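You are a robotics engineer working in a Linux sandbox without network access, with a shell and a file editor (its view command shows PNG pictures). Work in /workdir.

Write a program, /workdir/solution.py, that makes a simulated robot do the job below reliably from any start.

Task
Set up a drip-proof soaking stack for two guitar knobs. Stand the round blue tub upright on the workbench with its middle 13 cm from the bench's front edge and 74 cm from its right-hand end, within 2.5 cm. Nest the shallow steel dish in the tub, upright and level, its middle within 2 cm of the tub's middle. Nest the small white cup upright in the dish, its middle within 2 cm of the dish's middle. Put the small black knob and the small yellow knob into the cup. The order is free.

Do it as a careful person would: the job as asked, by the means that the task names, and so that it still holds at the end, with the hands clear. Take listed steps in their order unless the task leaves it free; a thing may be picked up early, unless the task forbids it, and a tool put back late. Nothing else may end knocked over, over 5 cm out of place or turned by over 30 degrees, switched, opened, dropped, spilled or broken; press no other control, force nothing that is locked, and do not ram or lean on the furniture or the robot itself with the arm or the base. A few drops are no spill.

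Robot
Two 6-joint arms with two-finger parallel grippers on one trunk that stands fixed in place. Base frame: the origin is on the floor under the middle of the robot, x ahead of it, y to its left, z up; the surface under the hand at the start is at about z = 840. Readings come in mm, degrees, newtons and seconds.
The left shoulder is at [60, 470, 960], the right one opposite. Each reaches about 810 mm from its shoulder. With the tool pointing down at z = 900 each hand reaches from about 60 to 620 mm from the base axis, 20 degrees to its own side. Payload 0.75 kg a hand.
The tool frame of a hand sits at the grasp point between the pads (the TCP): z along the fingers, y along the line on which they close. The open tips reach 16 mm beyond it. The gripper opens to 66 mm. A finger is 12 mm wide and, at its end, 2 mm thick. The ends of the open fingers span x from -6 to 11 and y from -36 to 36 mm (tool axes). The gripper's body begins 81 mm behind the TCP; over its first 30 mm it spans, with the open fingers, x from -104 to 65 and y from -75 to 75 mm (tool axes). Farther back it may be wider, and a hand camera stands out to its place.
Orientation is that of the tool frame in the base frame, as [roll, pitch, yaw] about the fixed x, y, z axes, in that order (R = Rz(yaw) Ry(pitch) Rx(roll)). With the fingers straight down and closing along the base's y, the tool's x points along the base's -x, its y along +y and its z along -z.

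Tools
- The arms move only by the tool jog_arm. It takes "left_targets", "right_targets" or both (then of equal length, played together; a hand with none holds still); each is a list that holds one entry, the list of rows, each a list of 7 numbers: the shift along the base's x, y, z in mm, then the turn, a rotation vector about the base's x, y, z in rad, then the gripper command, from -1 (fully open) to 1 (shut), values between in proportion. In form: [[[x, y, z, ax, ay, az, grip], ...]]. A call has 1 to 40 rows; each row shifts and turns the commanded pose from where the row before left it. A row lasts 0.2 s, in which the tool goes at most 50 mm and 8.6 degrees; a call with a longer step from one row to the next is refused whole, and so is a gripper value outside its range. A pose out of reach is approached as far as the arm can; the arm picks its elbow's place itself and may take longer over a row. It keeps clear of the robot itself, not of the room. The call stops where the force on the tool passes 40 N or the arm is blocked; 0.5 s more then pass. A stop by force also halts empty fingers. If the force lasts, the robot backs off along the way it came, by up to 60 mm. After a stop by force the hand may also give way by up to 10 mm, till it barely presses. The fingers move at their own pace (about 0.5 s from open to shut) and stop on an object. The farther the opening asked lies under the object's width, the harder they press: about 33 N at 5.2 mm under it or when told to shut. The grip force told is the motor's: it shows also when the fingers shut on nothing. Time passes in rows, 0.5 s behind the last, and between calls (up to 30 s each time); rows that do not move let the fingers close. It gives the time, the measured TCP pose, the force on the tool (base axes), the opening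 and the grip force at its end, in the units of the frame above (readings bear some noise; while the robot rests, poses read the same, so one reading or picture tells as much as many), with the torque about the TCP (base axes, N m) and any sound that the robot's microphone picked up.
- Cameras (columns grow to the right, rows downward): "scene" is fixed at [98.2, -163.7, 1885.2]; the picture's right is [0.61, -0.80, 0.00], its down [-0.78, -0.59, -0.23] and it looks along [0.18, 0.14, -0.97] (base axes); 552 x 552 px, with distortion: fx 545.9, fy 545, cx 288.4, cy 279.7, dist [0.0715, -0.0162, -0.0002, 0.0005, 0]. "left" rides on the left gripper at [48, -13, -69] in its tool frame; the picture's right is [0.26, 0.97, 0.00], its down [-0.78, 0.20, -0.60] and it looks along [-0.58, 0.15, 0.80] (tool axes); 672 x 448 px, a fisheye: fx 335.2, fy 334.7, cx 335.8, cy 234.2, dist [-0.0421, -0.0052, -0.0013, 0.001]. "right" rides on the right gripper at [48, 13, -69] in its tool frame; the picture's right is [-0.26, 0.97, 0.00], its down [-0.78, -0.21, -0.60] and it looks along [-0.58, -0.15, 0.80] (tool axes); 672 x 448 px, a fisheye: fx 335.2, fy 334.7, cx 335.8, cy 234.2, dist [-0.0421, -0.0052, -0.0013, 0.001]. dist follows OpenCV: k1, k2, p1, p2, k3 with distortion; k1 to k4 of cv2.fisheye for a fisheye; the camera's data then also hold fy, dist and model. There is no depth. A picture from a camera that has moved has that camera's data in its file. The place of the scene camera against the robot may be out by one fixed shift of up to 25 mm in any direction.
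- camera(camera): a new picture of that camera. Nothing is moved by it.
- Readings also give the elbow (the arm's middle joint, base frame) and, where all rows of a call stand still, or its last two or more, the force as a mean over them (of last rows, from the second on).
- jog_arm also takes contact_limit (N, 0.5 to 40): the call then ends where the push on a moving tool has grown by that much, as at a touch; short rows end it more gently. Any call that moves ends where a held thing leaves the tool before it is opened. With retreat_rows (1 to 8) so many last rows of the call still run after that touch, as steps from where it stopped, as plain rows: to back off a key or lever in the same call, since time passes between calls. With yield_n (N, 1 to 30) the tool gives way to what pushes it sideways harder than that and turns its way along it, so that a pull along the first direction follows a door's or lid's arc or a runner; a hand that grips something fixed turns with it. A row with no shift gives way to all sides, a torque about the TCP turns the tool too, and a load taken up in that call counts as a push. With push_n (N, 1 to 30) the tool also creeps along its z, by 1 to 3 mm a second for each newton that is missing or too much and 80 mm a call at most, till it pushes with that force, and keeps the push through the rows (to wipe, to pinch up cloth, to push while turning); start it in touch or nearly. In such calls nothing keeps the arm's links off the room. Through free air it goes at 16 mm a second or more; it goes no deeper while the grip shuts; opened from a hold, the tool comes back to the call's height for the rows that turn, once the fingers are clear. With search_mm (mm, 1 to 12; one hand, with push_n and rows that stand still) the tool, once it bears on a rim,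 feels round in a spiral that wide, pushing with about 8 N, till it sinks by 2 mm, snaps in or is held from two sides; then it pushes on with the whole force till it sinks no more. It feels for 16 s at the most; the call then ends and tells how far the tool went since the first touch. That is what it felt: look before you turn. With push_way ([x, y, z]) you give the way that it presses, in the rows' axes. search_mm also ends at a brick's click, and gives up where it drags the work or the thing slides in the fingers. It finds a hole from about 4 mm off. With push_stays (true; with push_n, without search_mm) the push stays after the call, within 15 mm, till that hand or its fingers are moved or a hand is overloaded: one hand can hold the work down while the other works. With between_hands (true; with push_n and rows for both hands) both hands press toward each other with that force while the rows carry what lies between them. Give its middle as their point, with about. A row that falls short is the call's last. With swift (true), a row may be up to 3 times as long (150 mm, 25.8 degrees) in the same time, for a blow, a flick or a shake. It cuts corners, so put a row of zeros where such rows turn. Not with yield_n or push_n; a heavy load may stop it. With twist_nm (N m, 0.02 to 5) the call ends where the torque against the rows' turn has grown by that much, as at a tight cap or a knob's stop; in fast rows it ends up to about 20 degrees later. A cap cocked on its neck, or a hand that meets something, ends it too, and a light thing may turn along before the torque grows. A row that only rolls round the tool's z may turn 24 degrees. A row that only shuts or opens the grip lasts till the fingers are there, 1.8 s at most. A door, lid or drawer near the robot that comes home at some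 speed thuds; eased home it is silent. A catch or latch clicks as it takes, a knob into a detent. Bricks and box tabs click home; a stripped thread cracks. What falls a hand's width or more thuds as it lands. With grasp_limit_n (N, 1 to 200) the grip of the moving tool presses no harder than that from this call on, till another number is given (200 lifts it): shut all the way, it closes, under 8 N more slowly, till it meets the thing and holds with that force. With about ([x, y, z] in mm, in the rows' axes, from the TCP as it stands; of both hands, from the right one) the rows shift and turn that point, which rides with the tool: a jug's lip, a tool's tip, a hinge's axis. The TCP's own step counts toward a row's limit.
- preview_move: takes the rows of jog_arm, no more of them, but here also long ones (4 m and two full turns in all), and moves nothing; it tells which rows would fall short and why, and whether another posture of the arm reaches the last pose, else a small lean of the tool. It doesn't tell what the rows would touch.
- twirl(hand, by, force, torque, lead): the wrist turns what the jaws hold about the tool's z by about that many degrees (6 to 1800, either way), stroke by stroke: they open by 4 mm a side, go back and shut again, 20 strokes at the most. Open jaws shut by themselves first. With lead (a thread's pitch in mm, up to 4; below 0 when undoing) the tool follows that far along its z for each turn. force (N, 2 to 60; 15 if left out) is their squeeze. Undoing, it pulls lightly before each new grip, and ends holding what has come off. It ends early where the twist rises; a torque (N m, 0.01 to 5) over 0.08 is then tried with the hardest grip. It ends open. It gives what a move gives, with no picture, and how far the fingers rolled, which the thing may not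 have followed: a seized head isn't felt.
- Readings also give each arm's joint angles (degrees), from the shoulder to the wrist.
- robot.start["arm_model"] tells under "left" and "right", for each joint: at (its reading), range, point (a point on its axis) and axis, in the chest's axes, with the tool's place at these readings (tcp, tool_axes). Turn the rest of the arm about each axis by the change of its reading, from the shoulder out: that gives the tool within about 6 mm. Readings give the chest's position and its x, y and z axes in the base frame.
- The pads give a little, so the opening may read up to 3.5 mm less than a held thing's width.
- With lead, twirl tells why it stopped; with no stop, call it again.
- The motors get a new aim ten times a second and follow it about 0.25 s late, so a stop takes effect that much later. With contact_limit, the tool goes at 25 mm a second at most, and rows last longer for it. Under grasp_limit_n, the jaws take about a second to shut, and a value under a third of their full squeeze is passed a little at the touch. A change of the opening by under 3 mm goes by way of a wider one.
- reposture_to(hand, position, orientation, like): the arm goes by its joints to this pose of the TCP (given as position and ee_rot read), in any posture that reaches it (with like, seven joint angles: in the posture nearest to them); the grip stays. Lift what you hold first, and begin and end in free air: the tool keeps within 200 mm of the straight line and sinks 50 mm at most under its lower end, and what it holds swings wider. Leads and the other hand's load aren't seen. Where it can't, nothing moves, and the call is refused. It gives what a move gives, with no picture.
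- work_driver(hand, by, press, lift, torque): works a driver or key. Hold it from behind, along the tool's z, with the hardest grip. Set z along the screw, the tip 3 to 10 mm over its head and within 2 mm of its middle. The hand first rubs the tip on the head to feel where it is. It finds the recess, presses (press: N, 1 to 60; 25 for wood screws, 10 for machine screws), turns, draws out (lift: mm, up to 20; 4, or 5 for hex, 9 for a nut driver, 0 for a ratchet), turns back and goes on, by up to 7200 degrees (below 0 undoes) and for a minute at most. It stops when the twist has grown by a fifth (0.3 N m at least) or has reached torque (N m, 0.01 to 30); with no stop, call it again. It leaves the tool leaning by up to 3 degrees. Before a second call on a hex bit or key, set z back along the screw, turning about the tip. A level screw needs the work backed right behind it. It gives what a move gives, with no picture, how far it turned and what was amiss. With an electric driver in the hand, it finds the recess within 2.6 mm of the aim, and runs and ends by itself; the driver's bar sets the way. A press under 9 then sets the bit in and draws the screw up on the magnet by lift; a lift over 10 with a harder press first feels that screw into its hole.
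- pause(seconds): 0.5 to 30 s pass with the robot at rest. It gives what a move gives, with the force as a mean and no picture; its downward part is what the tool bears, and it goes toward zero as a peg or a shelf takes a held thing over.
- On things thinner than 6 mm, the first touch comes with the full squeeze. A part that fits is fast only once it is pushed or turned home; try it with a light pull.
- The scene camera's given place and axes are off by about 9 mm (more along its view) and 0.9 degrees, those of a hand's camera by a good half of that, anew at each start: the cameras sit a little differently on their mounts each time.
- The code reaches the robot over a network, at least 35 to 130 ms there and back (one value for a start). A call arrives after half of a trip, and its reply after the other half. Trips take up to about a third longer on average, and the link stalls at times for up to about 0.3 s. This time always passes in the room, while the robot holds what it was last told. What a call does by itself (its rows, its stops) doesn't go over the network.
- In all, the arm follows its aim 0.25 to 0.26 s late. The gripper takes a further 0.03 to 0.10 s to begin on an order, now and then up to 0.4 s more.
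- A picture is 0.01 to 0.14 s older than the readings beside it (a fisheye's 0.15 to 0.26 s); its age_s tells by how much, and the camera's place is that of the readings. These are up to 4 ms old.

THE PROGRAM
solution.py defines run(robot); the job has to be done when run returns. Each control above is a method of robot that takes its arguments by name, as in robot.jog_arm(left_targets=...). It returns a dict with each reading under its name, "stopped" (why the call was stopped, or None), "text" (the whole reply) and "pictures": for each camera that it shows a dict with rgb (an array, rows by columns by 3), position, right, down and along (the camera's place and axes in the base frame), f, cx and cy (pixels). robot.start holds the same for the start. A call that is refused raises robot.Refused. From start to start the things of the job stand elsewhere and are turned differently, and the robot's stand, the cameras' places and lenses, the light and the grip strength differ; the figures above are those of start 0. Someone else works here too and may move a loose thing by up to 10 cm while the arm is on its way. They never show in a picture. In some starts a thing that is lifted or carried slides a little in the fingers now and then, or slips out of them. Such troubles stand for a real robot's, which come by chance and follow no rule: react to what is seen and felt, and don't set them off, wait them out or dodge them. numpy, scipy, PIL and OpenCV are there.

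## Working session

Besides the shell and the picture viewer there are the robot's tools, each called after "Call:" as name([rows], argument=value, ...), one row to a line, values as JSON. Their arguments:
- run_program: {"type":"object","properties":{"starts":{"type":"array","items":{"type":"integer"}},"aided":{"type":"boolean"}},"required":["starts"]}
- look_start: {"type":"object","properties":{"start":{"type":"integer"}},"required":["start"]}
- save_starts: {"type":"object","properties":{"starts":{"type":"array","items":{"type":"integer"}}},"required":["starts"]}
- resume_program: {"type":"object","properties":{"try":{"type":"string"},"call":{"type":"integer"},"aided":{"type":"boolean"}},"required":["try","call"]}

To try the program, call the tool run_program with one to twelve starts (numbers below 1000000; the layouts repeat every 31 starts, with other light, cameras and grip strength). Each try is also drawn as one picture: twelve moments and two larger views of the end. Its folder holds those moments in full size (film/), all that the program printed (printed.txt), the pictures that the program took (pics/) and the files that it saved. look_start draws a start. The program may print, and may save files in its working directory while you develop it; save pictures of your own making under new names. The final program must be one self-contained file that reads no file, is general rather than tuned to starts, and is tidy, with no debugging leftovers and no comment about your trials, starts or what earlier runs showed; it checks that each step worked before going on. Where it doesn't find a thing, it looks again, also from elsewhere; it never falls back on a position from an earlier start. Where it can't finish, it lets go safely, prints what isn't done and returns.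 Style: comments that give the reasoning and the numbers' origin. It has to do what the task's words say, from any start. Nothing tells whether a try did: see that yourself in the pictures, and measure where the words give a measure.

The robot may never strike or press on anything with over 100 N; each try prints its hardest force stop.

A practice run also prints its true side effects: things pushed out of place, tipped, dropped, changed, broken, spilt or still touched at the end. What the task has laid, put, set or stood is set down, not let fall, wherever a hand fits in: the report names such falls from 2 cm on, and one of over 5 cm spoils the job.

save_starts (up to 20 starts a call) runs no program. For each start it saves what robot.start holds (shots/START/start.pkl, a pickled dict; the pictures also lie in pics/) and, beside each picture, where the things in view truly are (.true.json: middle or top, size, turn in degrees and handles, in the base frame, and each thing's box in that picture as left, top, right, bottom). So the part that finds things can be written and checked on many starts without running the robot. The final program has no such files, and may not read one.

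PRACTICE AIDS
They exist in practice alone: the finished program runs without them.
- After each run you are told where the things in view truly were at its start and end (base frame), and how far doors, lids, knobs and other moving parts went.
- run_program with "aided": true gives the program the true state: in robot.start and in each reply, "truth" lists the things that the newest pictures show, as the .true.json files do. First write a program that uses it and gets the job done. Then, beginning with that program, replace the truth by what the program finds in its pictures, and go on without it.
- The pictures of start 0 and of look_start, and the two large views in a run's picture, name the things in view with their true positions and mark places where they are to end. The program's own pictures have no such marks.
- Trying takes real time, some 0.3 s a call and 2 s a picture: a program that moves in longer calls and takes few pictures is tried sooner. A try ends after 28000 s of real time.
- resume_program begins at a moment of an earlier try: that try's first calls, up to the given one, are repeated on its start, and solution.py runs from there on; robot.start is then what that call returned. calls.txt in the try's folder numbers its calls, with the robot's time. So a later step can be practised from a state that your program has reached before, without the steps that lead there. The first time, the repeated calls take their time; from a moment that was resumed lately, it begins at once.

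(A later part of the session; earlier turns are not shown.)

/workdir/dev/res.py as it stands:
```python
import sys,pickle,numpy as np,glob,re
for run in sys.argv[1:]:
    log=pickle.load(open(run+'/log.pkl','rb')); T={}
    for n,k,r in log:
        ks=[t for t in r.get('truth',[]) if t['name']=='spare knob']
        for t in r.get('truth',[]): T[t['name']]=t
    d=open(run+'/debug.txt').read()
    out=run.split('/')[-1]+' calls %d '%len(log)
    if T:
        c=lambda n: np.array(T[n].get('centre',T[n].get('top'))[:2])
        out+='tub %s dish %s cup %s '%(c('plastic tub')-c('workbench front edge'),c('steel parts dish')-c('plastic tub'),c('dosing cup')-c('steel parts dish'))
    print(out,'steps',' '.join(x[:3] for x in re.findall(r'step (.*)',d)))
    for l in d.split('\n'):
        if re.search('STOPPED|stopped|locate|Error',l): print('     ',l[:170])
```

Call:
run_program(starts=[10,0,2,5,8,11], aided=true)

```text
start 10: the program ran to its end; ended at 2002 s after 602 calls; force stops 0; side effects: none; picture: runs/009_start10/film.png
truly, at the start (base frame, mm): plastic tub middle [385.0, 196.0, 875.0], turned 179.0 degrees; workbench front edge top [325.0, -20.0, 840.0], turned -90.0 degrees; steel parts dish middle [408.0, -200.0, 852.0], turned -168.0 degrees; floor tub top [385.0, 196.0, 844.0], turned 179.0 degrees; dosing cup middle [271.0, -318.0, 868.0], turned -109.0 degrees; parts dish top [408.0, -200.0, 844.0], turned -168.0 degrees; spare knob middle [445.0, -372.0, 846.0], turned 15.0 degrees; spare knob middle [248.0, -410.0, 846.0], turned -30.0 degrees; masking tape scrap middle [520.0, 455.0, 841.0]; cross screwdriver middle [520.0, 300.0, 852.0], turned -86.0 degrees; spare fretboard middle [520.0, -260.0, 843.0], turned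 -88.0 degrees; masking tape scrap middle [595.0, 445.0, 841.0]
truly, at the end (base frame, mm): plastic tub middle [385.0, 196.0, 875.0], turned 179.0 degrees; workbench front edge top [325.0, -20.0, 840.0], turned -90.0 degrees; steel parts dish middle [408.0, -200.0, 852.0], turned -168.0 degrees; floor tub top [385.0, 196.0, 844.0], turned 179.0 degrees; dosing cup middle [271.0, -318.0, 868.0], turned -109.0 degrees; parts dish top [408.0, -200.0, 844.0], turned -168.0 degrees; spare knob middle [270.0, -312.0, 863.0], turned 37.0 degrees; masking tape scrap middle [520.0, 455.0, 841.0]; pliers middle [522.0, -600.0, 848.0], turned -100.0 degrees; cross screwdriver middle [520.0, 300.0, 852.0], turned -86.0 degrees; fret file middle [588.0, -430.0, 845.0], turned -86.0 degrees; masking tape scrap middle [595.0, 445.0, 841.0]; spare fretboard middle [520.0, -260.0, 843.0], turned -88.0 degrees; ground wire middle [647.0, 314.0, 886.0], turned to 3.9 degrees (shut 0.0, open 12.0); rubber stamp middle [670.0, -370.0, 879.0], turned -90.0 degrees; wiring jig middle [640.0, 315.0, 860.0], turned -90.0 degrees
truly, parts that move: cleaner start button slides from 0 (shut) to 2 (open) mm: -0 at the start, -0 to -0 on the way, -0 at the end; ground wire turns from 0 (shut) to 12 (open) degrees: 3.9 at the start, 3.9 to 3.9 on the way, 3.9 at the end
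the yellow knob was not found
the yellow knob was not found
the yellow knob was not found
the yellow knob was not found
the yellow knob was not found
the yellow knob was not found
the yellow knob was not found
the yellow knob was not found
the yellow knob was not found
the yellow knob was not found
the yellow knob was not found
the yellow knob was not found
the yellow knob was not found
the yellow knob was not found
the yellow knob was not found
the yellow knob was not found
the yellow knob was not found
the yellow knob was not found
not done: the yellow knob is not in its place
not done: the tub is not in its place
not done: the dish is not in its place
not done: the cup is not in its place
cpu 368 s

start 0: the program ran to its end; ended at 416 s after 160 calls; force stops 0; side effects: none; picture: runs/009_start0/film.png
truly, at the start (base frame, mm): plastic tub middle [367.0, 184.0, 875.0], turned 10.0 degrees; workbench front edge top [375.0, -20.0, 840.0], turned -90.0 degrees; steel parts dish middle [400.0, -209.0, 852.0], turned 90.0 degrees; floor tub top [367.0, 184.0, 844.0], turned 10.0 degrees; dosing cup middle [296.0, -217.0, 868.0], turned -165.0 degrees; parts dish top [400.0, -209.0, 844.0], turned 90.0 degrees; spare knob middle [395.0, -342.0, 846.0], turned 71.0 degrees; spare knob middle [360.0, -423.0, 846.0], turned -113.0 degrees; masking tape scrap middle [570.0, 455.0, 841.0]; spare fretboard middle [570.0, -260.0, 843.0], turned -88.0 degrees; cross screwdriver middle [570.0, 300.0, 852.0], turned -86.0 degrees; masking tape scrap middle [645.0, 445.0, 841.0]; fret file middle [638.0, -430.0, 845.0], turned -86.0 degrees; ground wire middle [697.0, 314.0, 886.0], turned to 3.9 degrees (shut 0.0, open 12.0); pliers middle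 [572.0, -600.0, 848.0], turned -100.0 degrees; wiring jig middle [690.0, 315.0, 860.0], turned -90.0 degrees
truly, at the end (base frame, mm): plastic tub middle [384.0, -10.0, 875.0], turned -1.0 degrees; workbench front edge top [375.0, -20.0, 840.0], turned -90.0 degrees; steel parts dish middle [379.0, -10.0, 856.0], turned 92.0 degrees; floor tub top [384.0, -10.0, 844.0], turned -1.0 degrees; dosing cup middle [380.0, -12.0, 876.0], turned -156.0 degrees; parts dish top [379.0, -10.0, 848.0], turned 92.0 degrees; spare knob middle [379.0, -10.0, 871.0], turned 104.0 degrees; masking tape scrap middle [570.0, 455.0, 841.0]; pliers middle [572.0, -600.0, 848.0], turned -100.0 degrees; cross screwdriver middle [570.0, 300.0, 852.0], turned -86.0 degrees; masking tape scrap middle [645.0, 445.0, 841.0]; fret file middle [638.0, -430.0, 845.0], turned -86.0 degrees; spare fretboard middle [570.0, -260.0, 843.0], turned -88.0 degrees
truly, parts that move: ground wire turns from 0 (shut) to 12 (open) degrees: 3.9 at the start, 3.9 to 3.9 on the way, 3.9 at the end; top tool cabinet drawer slides from 0 (shut) to 365 (open) mm: 0 at the start, 0 to 0 on the way, 0 at the end; second tool cabinet drawer slides from 0 (shut) to 365 (open) mm: 0 at the start, 0 to 0 on the way, 0 at the end
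the yellow knob was not found
cpu 74 s

start 2: the program ran to its end; ended at 1795 s after 569 calls; force stops 0; side effects: none; picture: runs/009_start2/film.png
truly, at the start (base frame, mm): plastic tub middle [362.0, 387.0, 875.0], turned -84.0 degrees; workbench front edge top [375.0, 30.0, 840.0], turned -90.0 degrees; steel parts dish middle [443.0, -177.0, 852.0], turned -123.0 degrees; floor tub top [362.0, 387.0, 844.0], turned -84.0 degrees; dosing cup middle [279.0, -256.0, 868.0], turned 79.0 degrees; parts dish top [443.0, -177.0, 844.0], turned -123.0 degrees; spare knob middle [416.0, -302.0, 846.0], turned 157.0 degrees; spare knob middle [310.0, -362.0, 846.0], turned -157.0 degrees; spare fretboard middle [570.0, -210.0, 843.0], turned -88.0 degrees; felt polishing pad middle [610.0, 150.0, 863.0], turned -90.0 degrees; polish tin middle [590.0, 230.0, 850.0], turned -90.0 degrees
truly, at the end (base frame, mm): plastic tub middle [382.0, 50.0, 875.0], turned -118.0 degrees; workbench front edge top [375.0, 30.0, 840.0], turned -90.0 degrees; steel parts dish middle [443.0, -177.0, 852.0], turned -123.0 degrees; floor tub top [382.0, 50.0, 844.0], turned -118.0 degrees; dosing cup middle [279.0, -256.0, 868.0], turned 79.0 degrees; parts dish top [443.0, -177.0, 844.0], turned -123.0 degrees; spare knob middle [280.0, -256.0, 863.0], turned 173.0 degrees; masking tape scrap middle [570.0, 505.0, 841.0]; pliers middle [572.0, -550.0, 848.0], turned -100.0 degrees; cross screwdriver middle [570.0, 350.0, 852.0], turned -86.0 degrees; wire clipping middle [624.0, 420.0, 841.0], turned -70.0 degrees; wire clipping middle [619.0, 374.0, 841.0], turned -115.0 degrees; wire clipping middle [624.0, 321.0, 841.0], turned 70.0 degrees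; fret file middle [638.0, -380.0, 845.0], turned -86.0 degrees; polish tin middle [590.0, 230.0, 850.0], turned -90.0 degrees; ground wire middle [697.0, 364.0, 886.0], turned to 3.9 degrees (shut 0.0, open 12.0)
truly, parts that move: ground wire turns from 0 (shut) to 12 (open) degrees: 3.9 at the start, 3.9 to 3.9 on the way, 3.9 at the end
the yellow knob was not found
the yellow knob was not found
the yellow knob was not found
the yellow knob was not found
the yellow knob was not found
the yellow knob was not found
the yellow knob was not found
the yellow knob was not found
the yellow knob was not found
the yellow knob was not found
the yellow knob was not found
the yellow knob was not found
the yellow knob was not found
the yellow knob was not found
the yellow knob was not found
the yellow knob was not found
not done: the dish is not in its place
not done: the cup is not in its place
cpu 321 s

start 5: the program ran to its end; ended at 386 s after 158 calls; force stops 0; side effects: none; picture: runs/009_start5/film.png
truly, at the start (base frame, mm): plastic tub middle [368.0, 330.0, 875.0], turned 174.0 degrees; workbench front edge top [375.0, -20.0, 840.0], turned -90.0 degrees; steel parts dish middle [426.0, -238.0, 852.0], turned 12.0 degrees; floor tub top [368.0, 330.0, 844.0], turned 174.0 degrees; dosing cup middle [319.0, -194.0, 868.0], turned -26.0 degrees; parts dish top [426.0, -238.0, 844.0], turned 12.0 degrees; spare knob middle [500.0, -338.0, 846.0], turned 122.0 degrees; spare knob middle [335.0, -405.0, 846.0], turned -15.0 degrees; spare fretboard middle [570.0, -260.0, 843.0], turned -88.0 degrees; felt polishing pad middle [610.0, 100.0, 863.0], turned -90.0 degrees; fret file middle [638.0, -430.0, 845.0], turned -86.0 degrees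; polish tin middle [590.0, 180.0, 850.0], turned -90.0 degrees; job card middle [685.0, -240.0, 840.0]; string winder middle [652.0, -79.0, 848.0], turned -65.0 degrees; fret brush middle [665.0, 10.0, 857.0], turned -20.0 degrees; rubber stamp middle [720.0, -370.0, 879.0], turned -90.0 degrees
truly, at the end (base frame, mm): plastic tub middle [375.0, -12.0, 875.0], turned 137.0 degrees; workbench front edge top [375.0, -20.0, 840.0], turned -90.0 degrees; steel parts dish middle [372.0, -12.0, 856.0], turned 39.0 degrees; floor tub top [375.0, -12.0, 844.0], turned 137.0 degrees; dosing cup middle [373.0, -13.0, 876.0], turned -19.0 degrees; parts dish top [372.0, -12.0, 848.0], turned 39.0 degrees; spare knob middle [375.0, -12.0, 871.0], turned 159.0 degrees; masking tape scrap middle [570.0, 455.0, 841.0]; pliers middle [572.0, -600.0, 848.0], turned -100.0 degrees; cross screwdriver middle [570.0, 300.0, 852.0], turned -86.0 degrees; masking tape scrap middle [645.0, 445.0, 841.0]; fret file middle [638.0, -430.0, 845.0], turned -86.0 degrees; spare fretboard middle [570.0, -260.0, 843.0], turned -88.0 degrees
truly, parts that move: ground wire turns from 0 (shut) to 12 (open) degrees: 3.9 at the start, 3.9 to 3.9 on the way, 3.9 at the end; cleaner start button slides from 0 (shut) to 2 (open) mm: -0 at the start, -0 to -0 on the way, -0 at the end
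the black knob has been moved
cpu 69 s

start 8: the program ran to its end; ended at 333 s after 133 calls; force stops 0; side effects: none; picture: runs/009_start8/film.png
truly, at the start (base frame, mm): plastic tub middle [330.0, 331.0, 875.0], turned 83.0 degrees; workbench front edge top [375.0, 30.0, 840.0], turned -90.0 degrees; steel parts dish middle [416.0, -212.0, 852.0], turned 34.0 degrees; floor tub top [330.0, 331.0, 844.0], turned 83.0 degrees; dosing cup middle [297.0, -198.0, 868.0], turned 2.0 degrees; parts dish top [416.0, -212.0, 844.0], turned 34.0 degrees; spare knob middle [395.0, -320.0, 846.0], turned -97.0 degrees; spare knob middle [264.0, -317.0, 846.0], turned 86.0 degrees; spare fretboard middle [570.0, -210.0, 843.0], turned -88.0 degrees; fret file middle [638.0, -380.0, 845.0], turned -86.0 degrees; pliers middle [572.0, -550.0, 848.0], turned -100.0 degrees; rubber stamp middle [720.0, -320.0, 879.0], turned -90.0 degrees; job card middle [685.0, -190.0, 840.0]; felt polishing pad middle [610.0, 150.0, 863.0], turned -90.0 degrees; polish tin middle [590.0, 230.0, 850.0], turned -90.0 degrees; string winder middle [652.0, -29.0, 848.0], turned -65.0 degrees
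truly, at the end (base frame, mm): plastic tub middle [384.0, 43.0, 875.0], turned 82.0 degrees; workbench front edge top [375.0, 30.0, 840.0], turned -90.0 degrees; steel parts dish middle [385.0, 39.0, 856.0], turned 52.0 degrees; floor tub top [384.0, 43.0, 844.0], turned 82.0 degrees; dosing cup middle [385.0, 41.0, 876.0], turned 10.0 degrees; parts dish top [385.0, 39.0, 848.0], turned 52.0 degrees; spare knob middle [383.0, 46.0, 871.0], turned -64.0 degrees; masking tape scrap middle [570.0, 505.0, 841.0]; cross screwdriver middle [570.0, 350.0, 852.0], turned -86.0 degrees; pliers middle [572.0, -550.0, 848.0], turned -100.0 degrees; wire clipping middle [619.0, 374.0, 841.0], turned -115.0 degrees; masking tape scrap middle [645.0, 495.0, 841.0]; wire clipping middle [624.0, 321.0, 841.0], turned 70.0 degrees; fret file middle [638.0, -380.0, 845.0], turned -86.0 degrees; polish tin middle [590.0, 230.0, 850.0], turned -90.0 degrees; spare fretboard middle [570.0, -210.0, 843.0], turned -88.0 degrees
truly, parts that move: top tool cabinet drawer slides from 0 (shut) to 365 (open) mm: 0 at the start, 0 to 0 on the way, 0 at the end; second tool cabinet drawer slides from 0 (shut) to 365 (open) mm: 0 at the start, 0 to 0 on the way, 0 at the end
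cpu 61 s

start 11: the program ran to its end; ended at 405 s after 157 calls; force stops 0; side effects: none; picture: runs/009_start11/film.png
truly, at the start (base frame, mm): plastic tub middle [299.0, 268.0, 875.0], turned 9.0 degrees; workbench front edge top [325.0, -20.0, 840.0], turned -90.0 degrees; steel parts dish middle [399.0, -299.0, 852.0], turned 10.0 degrees; floor tub top [299.0, 268.0, 844.0], turned 9.0 degrees; dosing cup middle [272.0, -223.0, 868.0], turned 119.0 degrees; parts dish top [399.0, -299.0, 844.0], turned 10.0 degrees; spare knob middle [379.0, -397.0, 846.0], turned -74.0 degrees; spare knob middle [233.0, -364.0, 846.0], turned -14.0 degrees; felt polishing pad middle [560.0, 100.0, 863.0], turned -90.0 degrees; spare fretboard middle [520.0, -260.0, 843.0], turned -88.0 degrees; polish tin middle [540.0, 180.0, 850.0], turned -90.0 degrees; fret brush middle [615.0, 10.0, 857.0], turned -20.0 degrees; fret file middle [588.0, -430.0, 845.0], turned -86.0 degrees; string winder middle [602.0, -79.0, 848.0], turned -65.0 degrees; used potentiometer middle [602.0, 133.0, 854.0], turned -60.0 degrees; pliers middle [522.0, -600.0, 848.0], turned -100.0 degrees
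truly, at the end (base frame, mm): plastic tub middle [325.0, -18.0, 875.0], turned -22.0 degrees; workbench front edge top [325.0, -20.0, 840.0], turned -90.0 degrees; steel parts dish middle [326.0, -15.0, 856.0], turned 44.0 degrees; floor tub top [325.0, -18.0, 844.0], turned -22.0 degrees; dosing cup middle [326.0, -14.0, 876.0], turned 129.0 degrees; parts dish top [326.0, -15.0, 848.0], turned 44.0 degrees; spare knob middle [322.0, -12.0, 871.0], turned -48.0 degrees; spare knob middle [327.0, -13.0, 858.0], turned 36.0 degrees; masking tape scrap middle [520.0, 455.0, 841.0]; pliers middle [522.0, -600.0, 848.0], turned -100.0 degrees; cross screwdriver middle [520.0, 300.0, 852.0], turned -86.0 degrees; masking tape scrap middle [595.0, 445.0, 841.0]; fret file middle [588.0, -430.0, 845.0], turned -86.0 degrees; wire clipping middle [569.0, 324.0, 841.0], turned -115.0 degrees; spare fretboard middle [520.0, -260.0, 843.0], turned -88.0 degrees; ground wire middle [647.0, 314.0, 886.0], turned to 3.9 degrees (shut 0.0, open 12.0)
truly, parts that move: ground wire turns from 0 (shut) to 12 (open) degrees: 3.9 at the start, 3.9 to 3.9 on the way, 3.9 at the end; second tool cabinet drawer slides from 0 (shut) to 365 (open) mm: 0 at the start, 0 to 0 on the way, 0 at the end
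the black knob slipped out of the fingers
cpu 72 s
```

```bash
cd /workdir; python3 dev/res.py runs/009_*
```

```text
009_start0 calls 161 tub [ 9. 10.] dish [-5.  0.] cup [ 1. -2.]  steps bla yel tub dis cup
       60 locate yellow knob [ 293.5 -213.6  840. ]
       90 STOPPED the yellow knob was not found
       90 locate yellow knob [ 293.5 -213.6  840. ]
009_start10 calls 603 tub [ 60. 216.] dish [  23. -396.] cup [-137. -118.]  steps bla yel
       60 locate yellow knob [ 265.3 -312.5  840. ]
       90 STOPPED the yellow knob was not found
       90 locate yellow knob [ 265.3 -312.5  840. ]
      120 STOPPED the yellow knob was not found
      120 locate yellow knob [ 265.3 -312.5  840. ]
      150 STOPPED the yellow knob was not found
      150 locate yellow knob [ 265.3 -312.5  840. ]
      180 STOPPED the yellow knob was not found
      180 locate yellow knob [ 265.3 -312.5  840. ]
      210 STOPPED the yellow knob was not found
      210 locate yellow knob [ 265.3 -312.5  840. ]
      240 STOPPED the yellow knob was not found
      240 locate yellow knob [ 265.3 -312.5  840. ]
      270 STOPPED the yellow knob was not found
      270 locate yellow knob [ 265.3 -312.5  840. ]
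      300 STOPPED the yellow knob was not found
      300 locate yellow knob [ 265.3 -312.5  840. ]
      330 STOPPED the yellow knob was not found
      330 locate yellow knob [ 265.3 -312.5  840. ]
      360 STOPPED the yellow knob was not found
      360 locate yellow knob [ 265.3 -312.5  840. ]
      390 STOPPED the yellow knob was not found
      390 locate yellow knob [ 265.3 -312.5  840. ]
      420 STOPPED the yellow knob was not found
      420 locate yellow knob [ 265.3 -312.5  840. ]
      450 STOPPED the yellow knob was not found
      450 locate yellow knob [ 265.3 -312.5  840. ]
      480 STOPPED the yellow knob was not found
      480 locate yellow knob [ 265.3 -312.5  840. ]
      510 STOPPED the yellow knob was not found
      510 locate yellow knob [ 265.3 -312.5  840. ]
      540 STOPPED the yellow knob was not found
      540 locate yellow knob [ 265.3 -312.5  840. ]
      570 STOPPED the yellow knob was not found
      570 locate yellow knob [ 265.3 -312.5  840. ]
      600 STOPPED the yellow knob was not found
009_start11 calls 158 tub [0. 2.] dish [1. 3.] cup [0. 1.]  steps bla bla yel tub dis tub cup
       29 STOPPED the black knob slipped out of the fingers
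       31 locate black knob [ 235.2 -365.9  840. ]
       71 locate yellow knob [ 273.2 -226.1  840. ]
009_start2 calls 570 tub [ 7. 20.] dish [  61. -227.] cup [-164.  -79.]  steps bla yel tub
       59 locate yellow knob [ 279.1 -252.8  840. ]
       89 STOPPED the yellow knob was not found
       89 locate yellow knob [ 279.1 -252.8  840. ]
      119 STOPPED the yellow knob was not found
      119 locate yellow knob [ 279.1 -252.8  840. ]
      149 STOPPED the yellow knob was not found
      149 locate yellow knob [ 279.1 -252.8  840. ]
      179 STOPPED the yellow knob was not found
      179 locate yellow knob [ 279.1 -252.8  840. ]
      209 STOPPED the yellow knob was not found
      209 locate yellow knob [ 279.1 -252.8  840. ]
      239 STOPPED the yellow knob was not found
      239 locate yellow knob [ 279.1 -252.8  840. ]
      269 STOPPED the yellow knob was not found
      269 locate yellow knob [ 279.1 -252.8  840. ]
      299 STOPPED the yellow knob was not found
      299 locate yellow knob [ 279.1 -252.8  840. ]
      329 STOPPED the yellow knob was not found
      329 locate yellow knob [ 279.1 -252.8  840. ]
      359 STOPPED the yellow knob was not found
      359 locate yellow knob [ 279.1 -252.8  840. ]
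      389 STOPPED the yellow knob was not found
      389 locate yellow knob [ 279.1 -252.8  840. ]
      419 STOPPED the yellow knob was not found
      419 locate yellow knob [ 279.1 -252.8  840. ]
      449 STOPPED the yellow knob was not found
      449 locate yellow knob [ 279.1 -252.8  840. ]
      479 STOPPED the yellow knob was not found
      479 locate yellow knob [ 279.1 -252.8  840. ]
      509 STOPPED the yellow knob was not found
      509 locate yellow knob [ 279.1 -252.8  840. ]
      539 STOPPED the yellow knob was not found
      539 locate yellow knob [ 279.1 -252.8  840. ]
009_start5 calls 159 tub [0. 8.] dish [-3.  0.] cup [ 1. -1.]  steps bla bla yel tub tub dis cup
       24 STOPPED the black knob has been moved
       70 locate yellow knob [ 317.9 -193.9  840. ]
009_start8 calls 134 tub [ 9. 13.] dish [ 1. -4.] cup [0. 2.]  steps bla yel tub dis cup
       64 locate yellow knob [ 293.6 -195.1  840. ]
```

```bash
cd /workdir && ls && wc -l src/*.py dev/*.py && cat src/a_arm.py src/b_view.py
```

```text
dev
pics
runs
shots
solution.py
src
start0
   218 src/a_arm.py
   175 src/b_view.py
   250 src/c_find.py
    54 src/d_map.py
    68 src/e_grip.py
   499 src/f_job.py
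    14 dev/anchor.py
    12 dev/calls.py
    18 dev/exp2.py
    31 dev/exp3.py
    24 dev/exp4.py
    27 dev/explib.py
    73 dev/fing.py
    25 dev/fric.py
    49 dev/geom.py
   115 dev/gt.py
    39 dev/kin.py
    34 dev/kin2.py
    13 dev/lagv.py
    24 dev/logger.py
    13 dev/mont.py
    21 dev/off.py
     7 dev/pics.py
    39 dev/prof.py
    11 dev/prof2.py
    61 dev/reg.py
    14 dev/res.py
    12 dev/summ.py
    19 dev/summ2.py
    10 dev/t1.py
    12 dev/t2.py
    41 dev/t3.py
    20 dev/t4.py
    10 dev/tile.py
  2052 total
import cv2
import numpy as np
from scipy.optimize import least_squares
from scipy.spatial.transform import Rotation

# All lengths are mm in the base frame, all angles radians unless they say otherwise.
BENCH_Z = 840.0
UP = np.array([0.0, 0.0, 1.0])
TOOL_DOWN = np.diag([-1.0, 1.0, -1.0])
OPEN_GAP = 66.0

# Poses of a hand are those of the point midway between its fingertips: 16 mm beyond the
# TCP, and 3.2 mm along the tool's x, where the middle of the tips' ends lies.
TIP = np.array([3.2, 0.0, 16.0])


def DEBUG(*words):
    pass


def turn(vector):
    return cv2.Rodrigues(np.asarray(vector, float))[0]


def turn_between(start, end):
    return Rotation.from_matrix(end @ start.T).as_rotvec()


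def unit(vector):
    return vector / np.linalg.norm(vector, axis=-1, keepdims=True)


def heading(angle):
    return np.stack([np.cos(angle), np.sin(angle), np.zeros_like(angle)], -1)


def distance(a, b):
    """How far points lie apart as seen from above."""
    return np.linalg.norm(np.asarray(a)[..., :2] - np.asarray(b)[..., :2], axis=-1)


def circle(middle, radius, count=24):
    return middle + radius * heading(np.linspace(0, 2 * np.pi, count, endpoint=False))


def at_height(point, z):
    return np.array([point[0], point[1], z])


def hand_axes(yaw, lean=0.0, toward=None):
    """Fingers down, the camera looking along `yaw`, the tips leaning to heading `toward`."""
    toward = yaw if toward is None else toward
    return turn(lean * np.cross(heading(toward), UP)) @ turn(yaw * UP) @ TOOL_DOWN


class Stopped(Exception):
    """A step did not go as planned; the job looks again and decides anew."""


class Arm:
    """One arm: its kinematics with the errors found so far, and moves that land on target."""

    JOINTS = [0, 1, 3, 4, 5, 6]  # the third of the seven readings is no joint
    # How far each joint comes to rest behind its command, held by its friction.
    LAG = np.radians([0.12, 0.75, 0.32, 0.1, 0.17, 0.1])
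    # Expected sizes of the errors: joint zeros, sag of joints 2 to 5, the base's shift and
    # tilt, two link lengths, and the camera's shift and turn against the fingertips.
    SPREAD = np.array([0.03] * 6 + [0.01] * 4 + [6.0] * 3 + [0.01] * 2 + [2.0] * 2
                      + [0.4] * 3 + [0.007] * 3)
    # The wrist lies 216 mm behind the tips and gets 606 mm from the shoulder at most.
    WRIST_REACH = 588.0

    def __init__(self, robot, name):
        self.robot, self.name = robot, name
        start = robot.start
        model = start["arm_model"][name]
        chest = np.array(start["chest position"], float)
        self.axes = unit(np.array(model["axis"], float)[self.JOINTS])
        self.points = np.array(model["point"], float)[self.JOINTS] + chest
        self.zero = np.radians(model["at"])[self.JOINTS]
        self.limits = np.radians(model["range"])[self.JOINTS]
        self.tcp = np.array(model["tcp"], float) + chest
        self.tool = Rotation.from_matrix(np.array(model["tool_axes"]).T).as_matrix()
        self.shoulder = self.points[1]
        self.errors = np.zeros(len(self.SPREAD))
        self.lag = np.zeros(6)
        self.grip = -1.0
        self.read(start)

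    def read(self, reply):
        """Take the readings; the joints' come rounded, so they are refined by the TCP's."""
        joints = np.radians(reply[self.name + "_joint angles"])[self.JOINTS]
        axes, points, tcp, tool = self.chain(joints)
        read_tool = Rotation.from_euler("xyz", reply[self.name + "_ee_rot"], degrees=True)
        miss = np.r_[reply[self.name + "_position"] - tcp,
                     200 * turn_between(tool, read_tool.as_matrix()), np.zeros(6)]
        slopes = np.vstack([np.cross(axes, tcp - points).T, 200 * axes.T, 30 * np.eye(6)])
        self.joints = joints + np.linalg.lstsq(slopes, miss, rcond=None)[0]
        self.gap = reply[self.name + "_finger_gap"]

    def chain(self, joints):
        """Joint axes, points on them, the TCP and the tool's axes of the faultless arm."""
        rotation, shift, axes, points = np.eye(3), np.zeros(3), [], []
        for axis, point, angle in zip(self.axes, self.points, joints - self.zero):
            axes.append(rotation @ axis)
            points.append(rotation @ point + shift)
            step = turn(axes[-1] * angle)
            rotation, shift = step @ rotation, step @ (shift - points[-1]) + points[-1]
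        return np.array(axes), np.array(points), rotation @ self.tcp + shift, rotation @ self.tool

    def model(self, joints):
        """The hand's true pose, and how its shift and turn depend on the first 17 errors."""
        axes, points, tcp, tool = self.chain(joints)
        # Sag grows with the lever of the hand's weight, which acts 110 mm behind the TCP.
        levers = np.cross(tcp - 110 * tool[:, 2] - points, -UP)
        load = (levers * axes).sum(1)[1:5] / [400, 400, 100, 100]
        e = self.errors
        axes, points, tcp, tool = self.chain(joints + e[:6] + np.r_[0, e[6:10] * load, 0])
        links = unit(points[[2, 4]] - points[[1, 2]])
        arm = tcp + tool @ TIP + e[15:17] @ links - points[0]
        tilt = turn([e[13], e[14], 0])
        by_joint = np.vstack([np.cross(axes, arm + points[0] - points).T, axes.T])
        level = np.eye(3)[:2]
        slopes = np.hstack([by_joint, by_joint[:, 1:5] * load, np.eye(6, 3),
                            np.vstack([np.cross(level, arm).T, level.T]),
                            np.vstack([links.T, np.zeros((3, 2))])])
        return points[0] + tilt @ arm + e[10:13], tilt @ tool, slopes

    def pose(self):
        return self.model(self.joints)[:2]

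    def bearing(self, point):
        return np.arctan2(point[1] - self.shoulder[1], point[0] - self.shoulder[0])

    def solve(self, position, axes, joints=None):
        """Joint readings at which the hand is truly at this pose, or None if out of reach."""
        if np.linalg.norm(position - 216 * axes[:, 2] - self.shoulder) > self.WRIST_REACH + 10:
            return None
        if joints is None:
            # Start elbow-up and fingers-down, with waist and wrist already turned to suit.
            waist = self.bearing(position)
            roll = (np.arctan2(-axes[1, 0], -axes[0, 0]) - waist + np.pi) % (2 * np.pi) - np.pi
            joints = np.array([waist * np.sign(self.axes[0, 2]), 0.0, 1.4, 0.0, 1.75,
                               roll * np.sign(self.axes[5, 2])])
        scale = np.array([1, 1, 1, 200, 200, 200])
        for _ in range(30):
            now, now_axes, slopes = self.model(joints)
            miss = np.r_[position - now, turn_between(now_axes, axes)] * scale
            if np.linalg.norm(miss) < 0.05:
                inside = (joints > self.limits[:, 0] + 0.06) & (joints < self.limits[:, 1] - 0.06)
                return joints if inside.all() else None
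            step = np.linalg.lstsq(slopes[:, :6] * scale[:, None], miss, rcond=1e-4)[0]
            joints = joints + step / max(1.0, np.abs(step).max() / 0.4)
        return None

    def reaches(self, position, axes):
        near = np.linalg.norm(position - 216 * axes[:, 2] - self.shoulder) < self.WRIST_REACH
        return near and self.solve(position, axes) is not None

    def jog(self, rows, **options):
        rows = [[float(value) for value in row] + [self.grip] for row in rows]
        reply = self.robot.jog_arm(**{self.name + "_targets": [rows]}, **options)
        self.read(reply)
        return reply

    def follow(self, path):
        """Go through these joint readings, one a row, commanding ahead by each joint's lag."""
        rows, lag, last = [], self.lag, self.joints
        _, _, tcp, tool = self.chain(last + lag)
        for joints in path:
            step = joints - last
            lag = np.where(np.abs(step) > 3e-4, np.sign(step) * self.LAG, lag)
            _, _, next_tcp, next_tool = self.chain(joints + lag)
            rows.append(np.r_[next_tcp - tcp, turn_between(tool, next_tool)])
            tcp, tool, last = next_tcp, next_tool, joints
        self.lag = lag
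        rows += [np.zeros(6)] * 2
        for first in range(0, len(rows), 40):
            reply = self.jog(rows[first:first + 40])
            if reply["stopped"] or "out of reach" in reply["text"]:
                self.lag = np.zeros(6)
                raise Stopped("the %s hand was stopped: %s"
                              % (self.name, reply["stopped"] or "out of reach"))

    def move(self, position, axes, speed, within=np.inf):
        """Go straight to a pose at `speed` mm/s, creep to `within` mm of it, tell what is left."""
        goal = self.solve(position, axes)
        if goal is None:
            raise Stopped("the %s hand does not reach %s" % (self.name, np.round(position)))
        start, start_axes = self.pose()
        # The hand turns as it would with its joints moving evenly, which keeps the wrist
        # within its range; one radian of that counts as 330 mm of the way.
        swing = np.abs(goal - self.joints)[3:].max() + np.abs(goal - self.joints)[0]
        way = max(np.linalg.norm(position - start), 330 * min(
            swing, np.linalg.norm(turn_between(start_axes, axes)) * 3))
        count = int(np.ceil(way / (0.2 * speed) * 1.25)) + 1
        pace = np.minimum(np.minimum(np.arange(count), np.arange(count)[::-1]) + 1, 1 + count / 5)
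        path = []
        for share in np.cumsum(pace) / pace.sum():
            even = self.joints + share * (goal - self.joints)
            joints = self.solve(start + share * (position - start), self.model(even)[1], even)
            path.append(even if joints is None else joints)
        self.follow(path)
        left = np.linalg.norm(self.pose()[0] - position)
        for _ in range(3):
            # Friction leaves 6 mm or so; far more means contact, where creeping would only press.
            if not within < left < 10:
                break
            # Joints that are nearly there stay as they are: turning back costs twice the lag.
            miss = goal - self.joints
            effect = np.linalg.norm(self.model(self.joints)[2][:3, :6], axis=0) * np.abs(miss)
            self.follow([self.joints + miss * (effect > within / 3)])
            left = np.linalg.norm(self.pose()[0] - position)
        return left

    def set_gap(self, gap, **options):
        self.grip = float(np.clip(1 - 2 * gap / OPEN_GAP, -1, 1))
        self.jog([np.zeros(6)] * 3, **options)


def finger_outline(gap, depth):
    """Corners of both fingers `depth` behind their tips, as [finger, depth, corner, xyz].

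    The numbers are a finger's taper as the hand cameras show it, from the point between
    the tips, in tool axes. Corner 0 lies outside toward the camera, 2 inside away from it.
    """
    depth = np.asarray(depth, float)
    near, far = 4.86 + 0.204 * depth, -4.88 - 0.353 * depth
    outer, inner = gap / 2 + 2.15 + 0.423 * depth, gap / 2 - 0.06 + 0.096 * depth
    corners = [(near, outer), (near, inner), (far, inner), (far, outer)]
    one = np.stack([np.stack([x, y, -depth], -1) for x, y in corners], -2)
    return np.stack([one, one * [1, -1, 1]])


class Camera:
    """A hand's fisheye camera: its lens, its place against the fingertips, the wood's colour."""

    def __init__(self, arm):
        self.arm = arm
        picture = arm.robot.start["pictures"][arm.name]
        self.shape = picture["rgb"].shape[:2]
        self.focal = np.array([picture["f"], picture["fy"]])
        self.middle = np.array([picture["cx"], picture["cy"]])
        self.bend = np.r_[1.0, picture["dist"]]
        tips, tool = arm.pose()
        axes = np.array([picture["right"], picture["down"], picture["along"]]).T
        self.axes = Rotation.from_matrix(tool.T @ axes).as_matrix()
        self.place = (picture["position"] - tips) @ tool
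        self.wood = np.ones(3)

    def pixels(self, rays):
        """Where rays in the camera's axes fall in the picture."""
        off_axis = np.hypot(rays[..., 0], rays[..., 1]) + 1e-9
        angle = np.minimum(np.arctan2(off_axis, rays[..., 2]), 1.5)
        radius = angle * np.polynomial.polynomial.polyval(angle ** 2, self.bend)
        return rays[..., :2] * (radius / off_axis)[..., None] * self.focal + self.middle

    def hand_pixels(self, points, shift=0.0):
        return self.pixels((points - self.place - shift) @ self.axes)

    def clear_pixels(self, gap, held=None):
        """1 where a picture shows the room; 0 outside the lens's circle, on the fingers, and
        on what they hold, given as points in the hand's axes."""
        rows, columns = self.shape
        clear = np.zeros(self.shape, np.float32)
        cv2.circle(clear, (columns // 2, rows // 2), columns // 2 - 12, 1, -1)
        if held is not None:
            cv2.fillConvexPoly(clear, cv2.convexHull(self.hand_pixels(held).astype(np.int32)), 0)
        for finger in finger_outline(gap, np.arange(0, 81, 5)):
            # From 40 mm behind its tip a finger widens into its foot.
            foot = np.clip(-finger[..., 2:] - 40, 0, 20)
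            side = np.sign(finger[0, 0, 1])
            finger = finger + foot * [[0.3, 0.7 * side, 0], [0.3, 0, 0], [0, 0, 0], [0, 0, 0]]
            corners = np.round(self.hand_pixels(finger)).astype(np.int32)
            for part in zip(corners[:-1], corners[1:]):
                cv2.fillConvexPoly(clear, cv2.convexHull(np.vstack(part)), 0)
        return cv2.erode(clear, np.ones((9, 9), np.uint8))

    def find_fingertips(self, views):
        """Correct the camera's place so that the open fingers' edges fall where they are seen."""
        # The dark fingers stay put while the room changes: the brightest value bares them.
        light = np.log(np.max([view.picture[..., 0] for view in views], 0).astype(np.float32) + 15)
        light = cv2.GaussianBlur(light, (0, 0), 1.0)
        outline = finger_outline(OPEN_GAP, [0, 2, 28])
        points, normals = [], []
        for finger in outline:
            inside = self.hand_pixels(finger[1:].mean((0, 1)))
            for a, b in (finger[1:, 0], finger[1:, 2], finger[0, 1:3]):
                along = a + np.linspace(0.15, 0.85, 8)[:, None] * (b - a)
                run = unit(np.gradient(self.hand_pixels(along), axis=0))
                normal = run[:, ::-1] * [1, -1]
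                points.append(along)
                normals.append(normal * np.sign(((self.hand_pixels(along) - inside) * normal).sum()))
        points, normals = np.vstack(points), np.vstack(normals)
        grid = np.stack(np.meshgrid(*[np.arange(-16, 16.1, 1.25)] * 3), -1).reshape(-1, 1, 3)
        trial = self.hand_pixels(points, grid)
        step = look_up(light, trial + 3 * normals) - look_up(light, trial - 3 * normals)
        shift = grid[np.minimum(step, 0.8).mean(1).argmax(), 0]
        light = np.exp(light)
        for reach in (5, 2.5):
            offsets = np.arange(-reach, reach + 0.1, 0.25)[:, None]
            spokes = self.hand_pixels(points, shift)[:, None] + offsets * normals[:, None]
            step = (look_up(light, spokes + normals[:, None])
                    - look_up(light, spokes - normals[:, None]))
            edges = spokes[np.arange(len(points)), step.argmax(1)]
            shift = least_squares(
                lambda trial: ((self.hand_pixels(points, trial) - edges) * normals).sum(1),
                shift, loss="cauchy").x
        self.place = self.place + shift

    def find_wood(self, views):
        """Take the bench's colour in this camera's light from what lies under the hand."""
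        samples = []
        for view in views:
            colours, seen = view.colours(plane_grid(view.position, BENCH_Z, 200, 8))
            samples.append(colours[seen] * self.wood)
        samples = np.vstack(samples)
        warmth = samples[:, 0] - samples[:, 2]
        self.wood = np.median(samples[warmth > 0.6 * np.percentile(warmth, 80)], 0)


def look_up(image, pixels):
    """The image's values at these pixels, interpolated; 0 outside it."""
    pixels = np.asarray(pixels, np.float32)
    rows = pixels.reshape(-1, pixels.shape[-2], 2)
    values = cv2.remap(image, rows[..., 0], rows[..., 1], cv2.INTER_LINEAR)
    return values.reshape(pixels.shape[:-1] + image.shape[2:])


def plane_grid(middle, z, half, step):
    """A square of points on a level plane; x runs along its first axis, y along the second."""
    offsets = np.arange(-half, half + step / 2, step)
    x, y = np.meshgrid(middle[0] + offsets, middle[1] + offsets, indexing="ij")
    return np.stack([x, y, np.full_like(x, z)], -1)


def tint(colours):
    """Blue against red, in colours relative to the wood's: wood 0, grey 0.25, blue 0.7."""
    return (colours[..., 2] - colours[..., 0]) / (colours[..., 2] + colours[..., 0] + 0.1)


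class View:
    """One picture, with the best present idea of where its camera was."""

    # What the arm's model leaves unexplained in a single picture: mm and radians.
    SPREAD = np.array([0.4] * 3 + [0.002] * 3)

    def __init__(self, camera, picture, held=None):
        self.camera, self.arm, self.picture = camera, camera.arm, picture["rgb"]
        self.joints, self.gap = self.arm.joints, self.arm.gap
        self.held = held  # points of what the hand holds, in the hand's axes
        self.errors = np.zeros(6)
        self.mask()
        self.update()

    def mask(self):
        self.clear = self.camera.clear_pixels(self.gap, self.held)

    def update(self):
        tips, self.tool, slopes = self.arm.model(self.joints)
        self.tips = tips + self.errors[:3]
        self.tool = turn(self.errors[3:]) @ self.tool
        mount = self.tool @ turn(self.arm.errors[20:])
        self.position = self.tips + mount @ self.camera.place + self.tool @ self.arm.errors[17:20]
        self.axes = mount @ self.camera.axes
        # How the camera shifts, and turns about the tips, with the arm's errors and its own.
        self.slopes = np.hstack([slopes, np.kron(np.eye(2), self.tool), np.eye(6)])

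    def rays(self, points):
        return unit((points - self.position) @ self.axes)

    def colours(self, points, blur=0.0):
        """The colours at these points relative to the wood's, and which of them are in view."""
        pixels = self.camera.pixels(self.rays(points))
        image = (self.picture / self.camera.wood).astype(np.float32)
        if blur > 0.5:
            image = cv2.GaussianBlur(image, (0, 0), blur)
        return look_up(image, pixels), look_up(self.clear, pixels) > 0.99

    def pixel_size(self, point):
        """The mm that one pixel spans at this point."""
        return np.linalg.norm(point - self.position, axis=-1) / self.camera.focal[0]

    def cast(self, points, z):
        """Where the lines of sight to these points cross the level z."""
        sights = points - self.position
        return self.position + sights * ((z - self.position[2]) / sights[..., 2:])

    def shows(self, thing):
        """Whether most of the thing's rim ought to be in plain view."""
        top = thing.spot.where + thing.height * UP
        seen = look_up(self.clear, self.camera.pixels(self.rays(circle(top, thing.rim + 5))))
        return seen.mean() > 0.8 and distance(top, self.position) < self.position[2] - top[2]
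```

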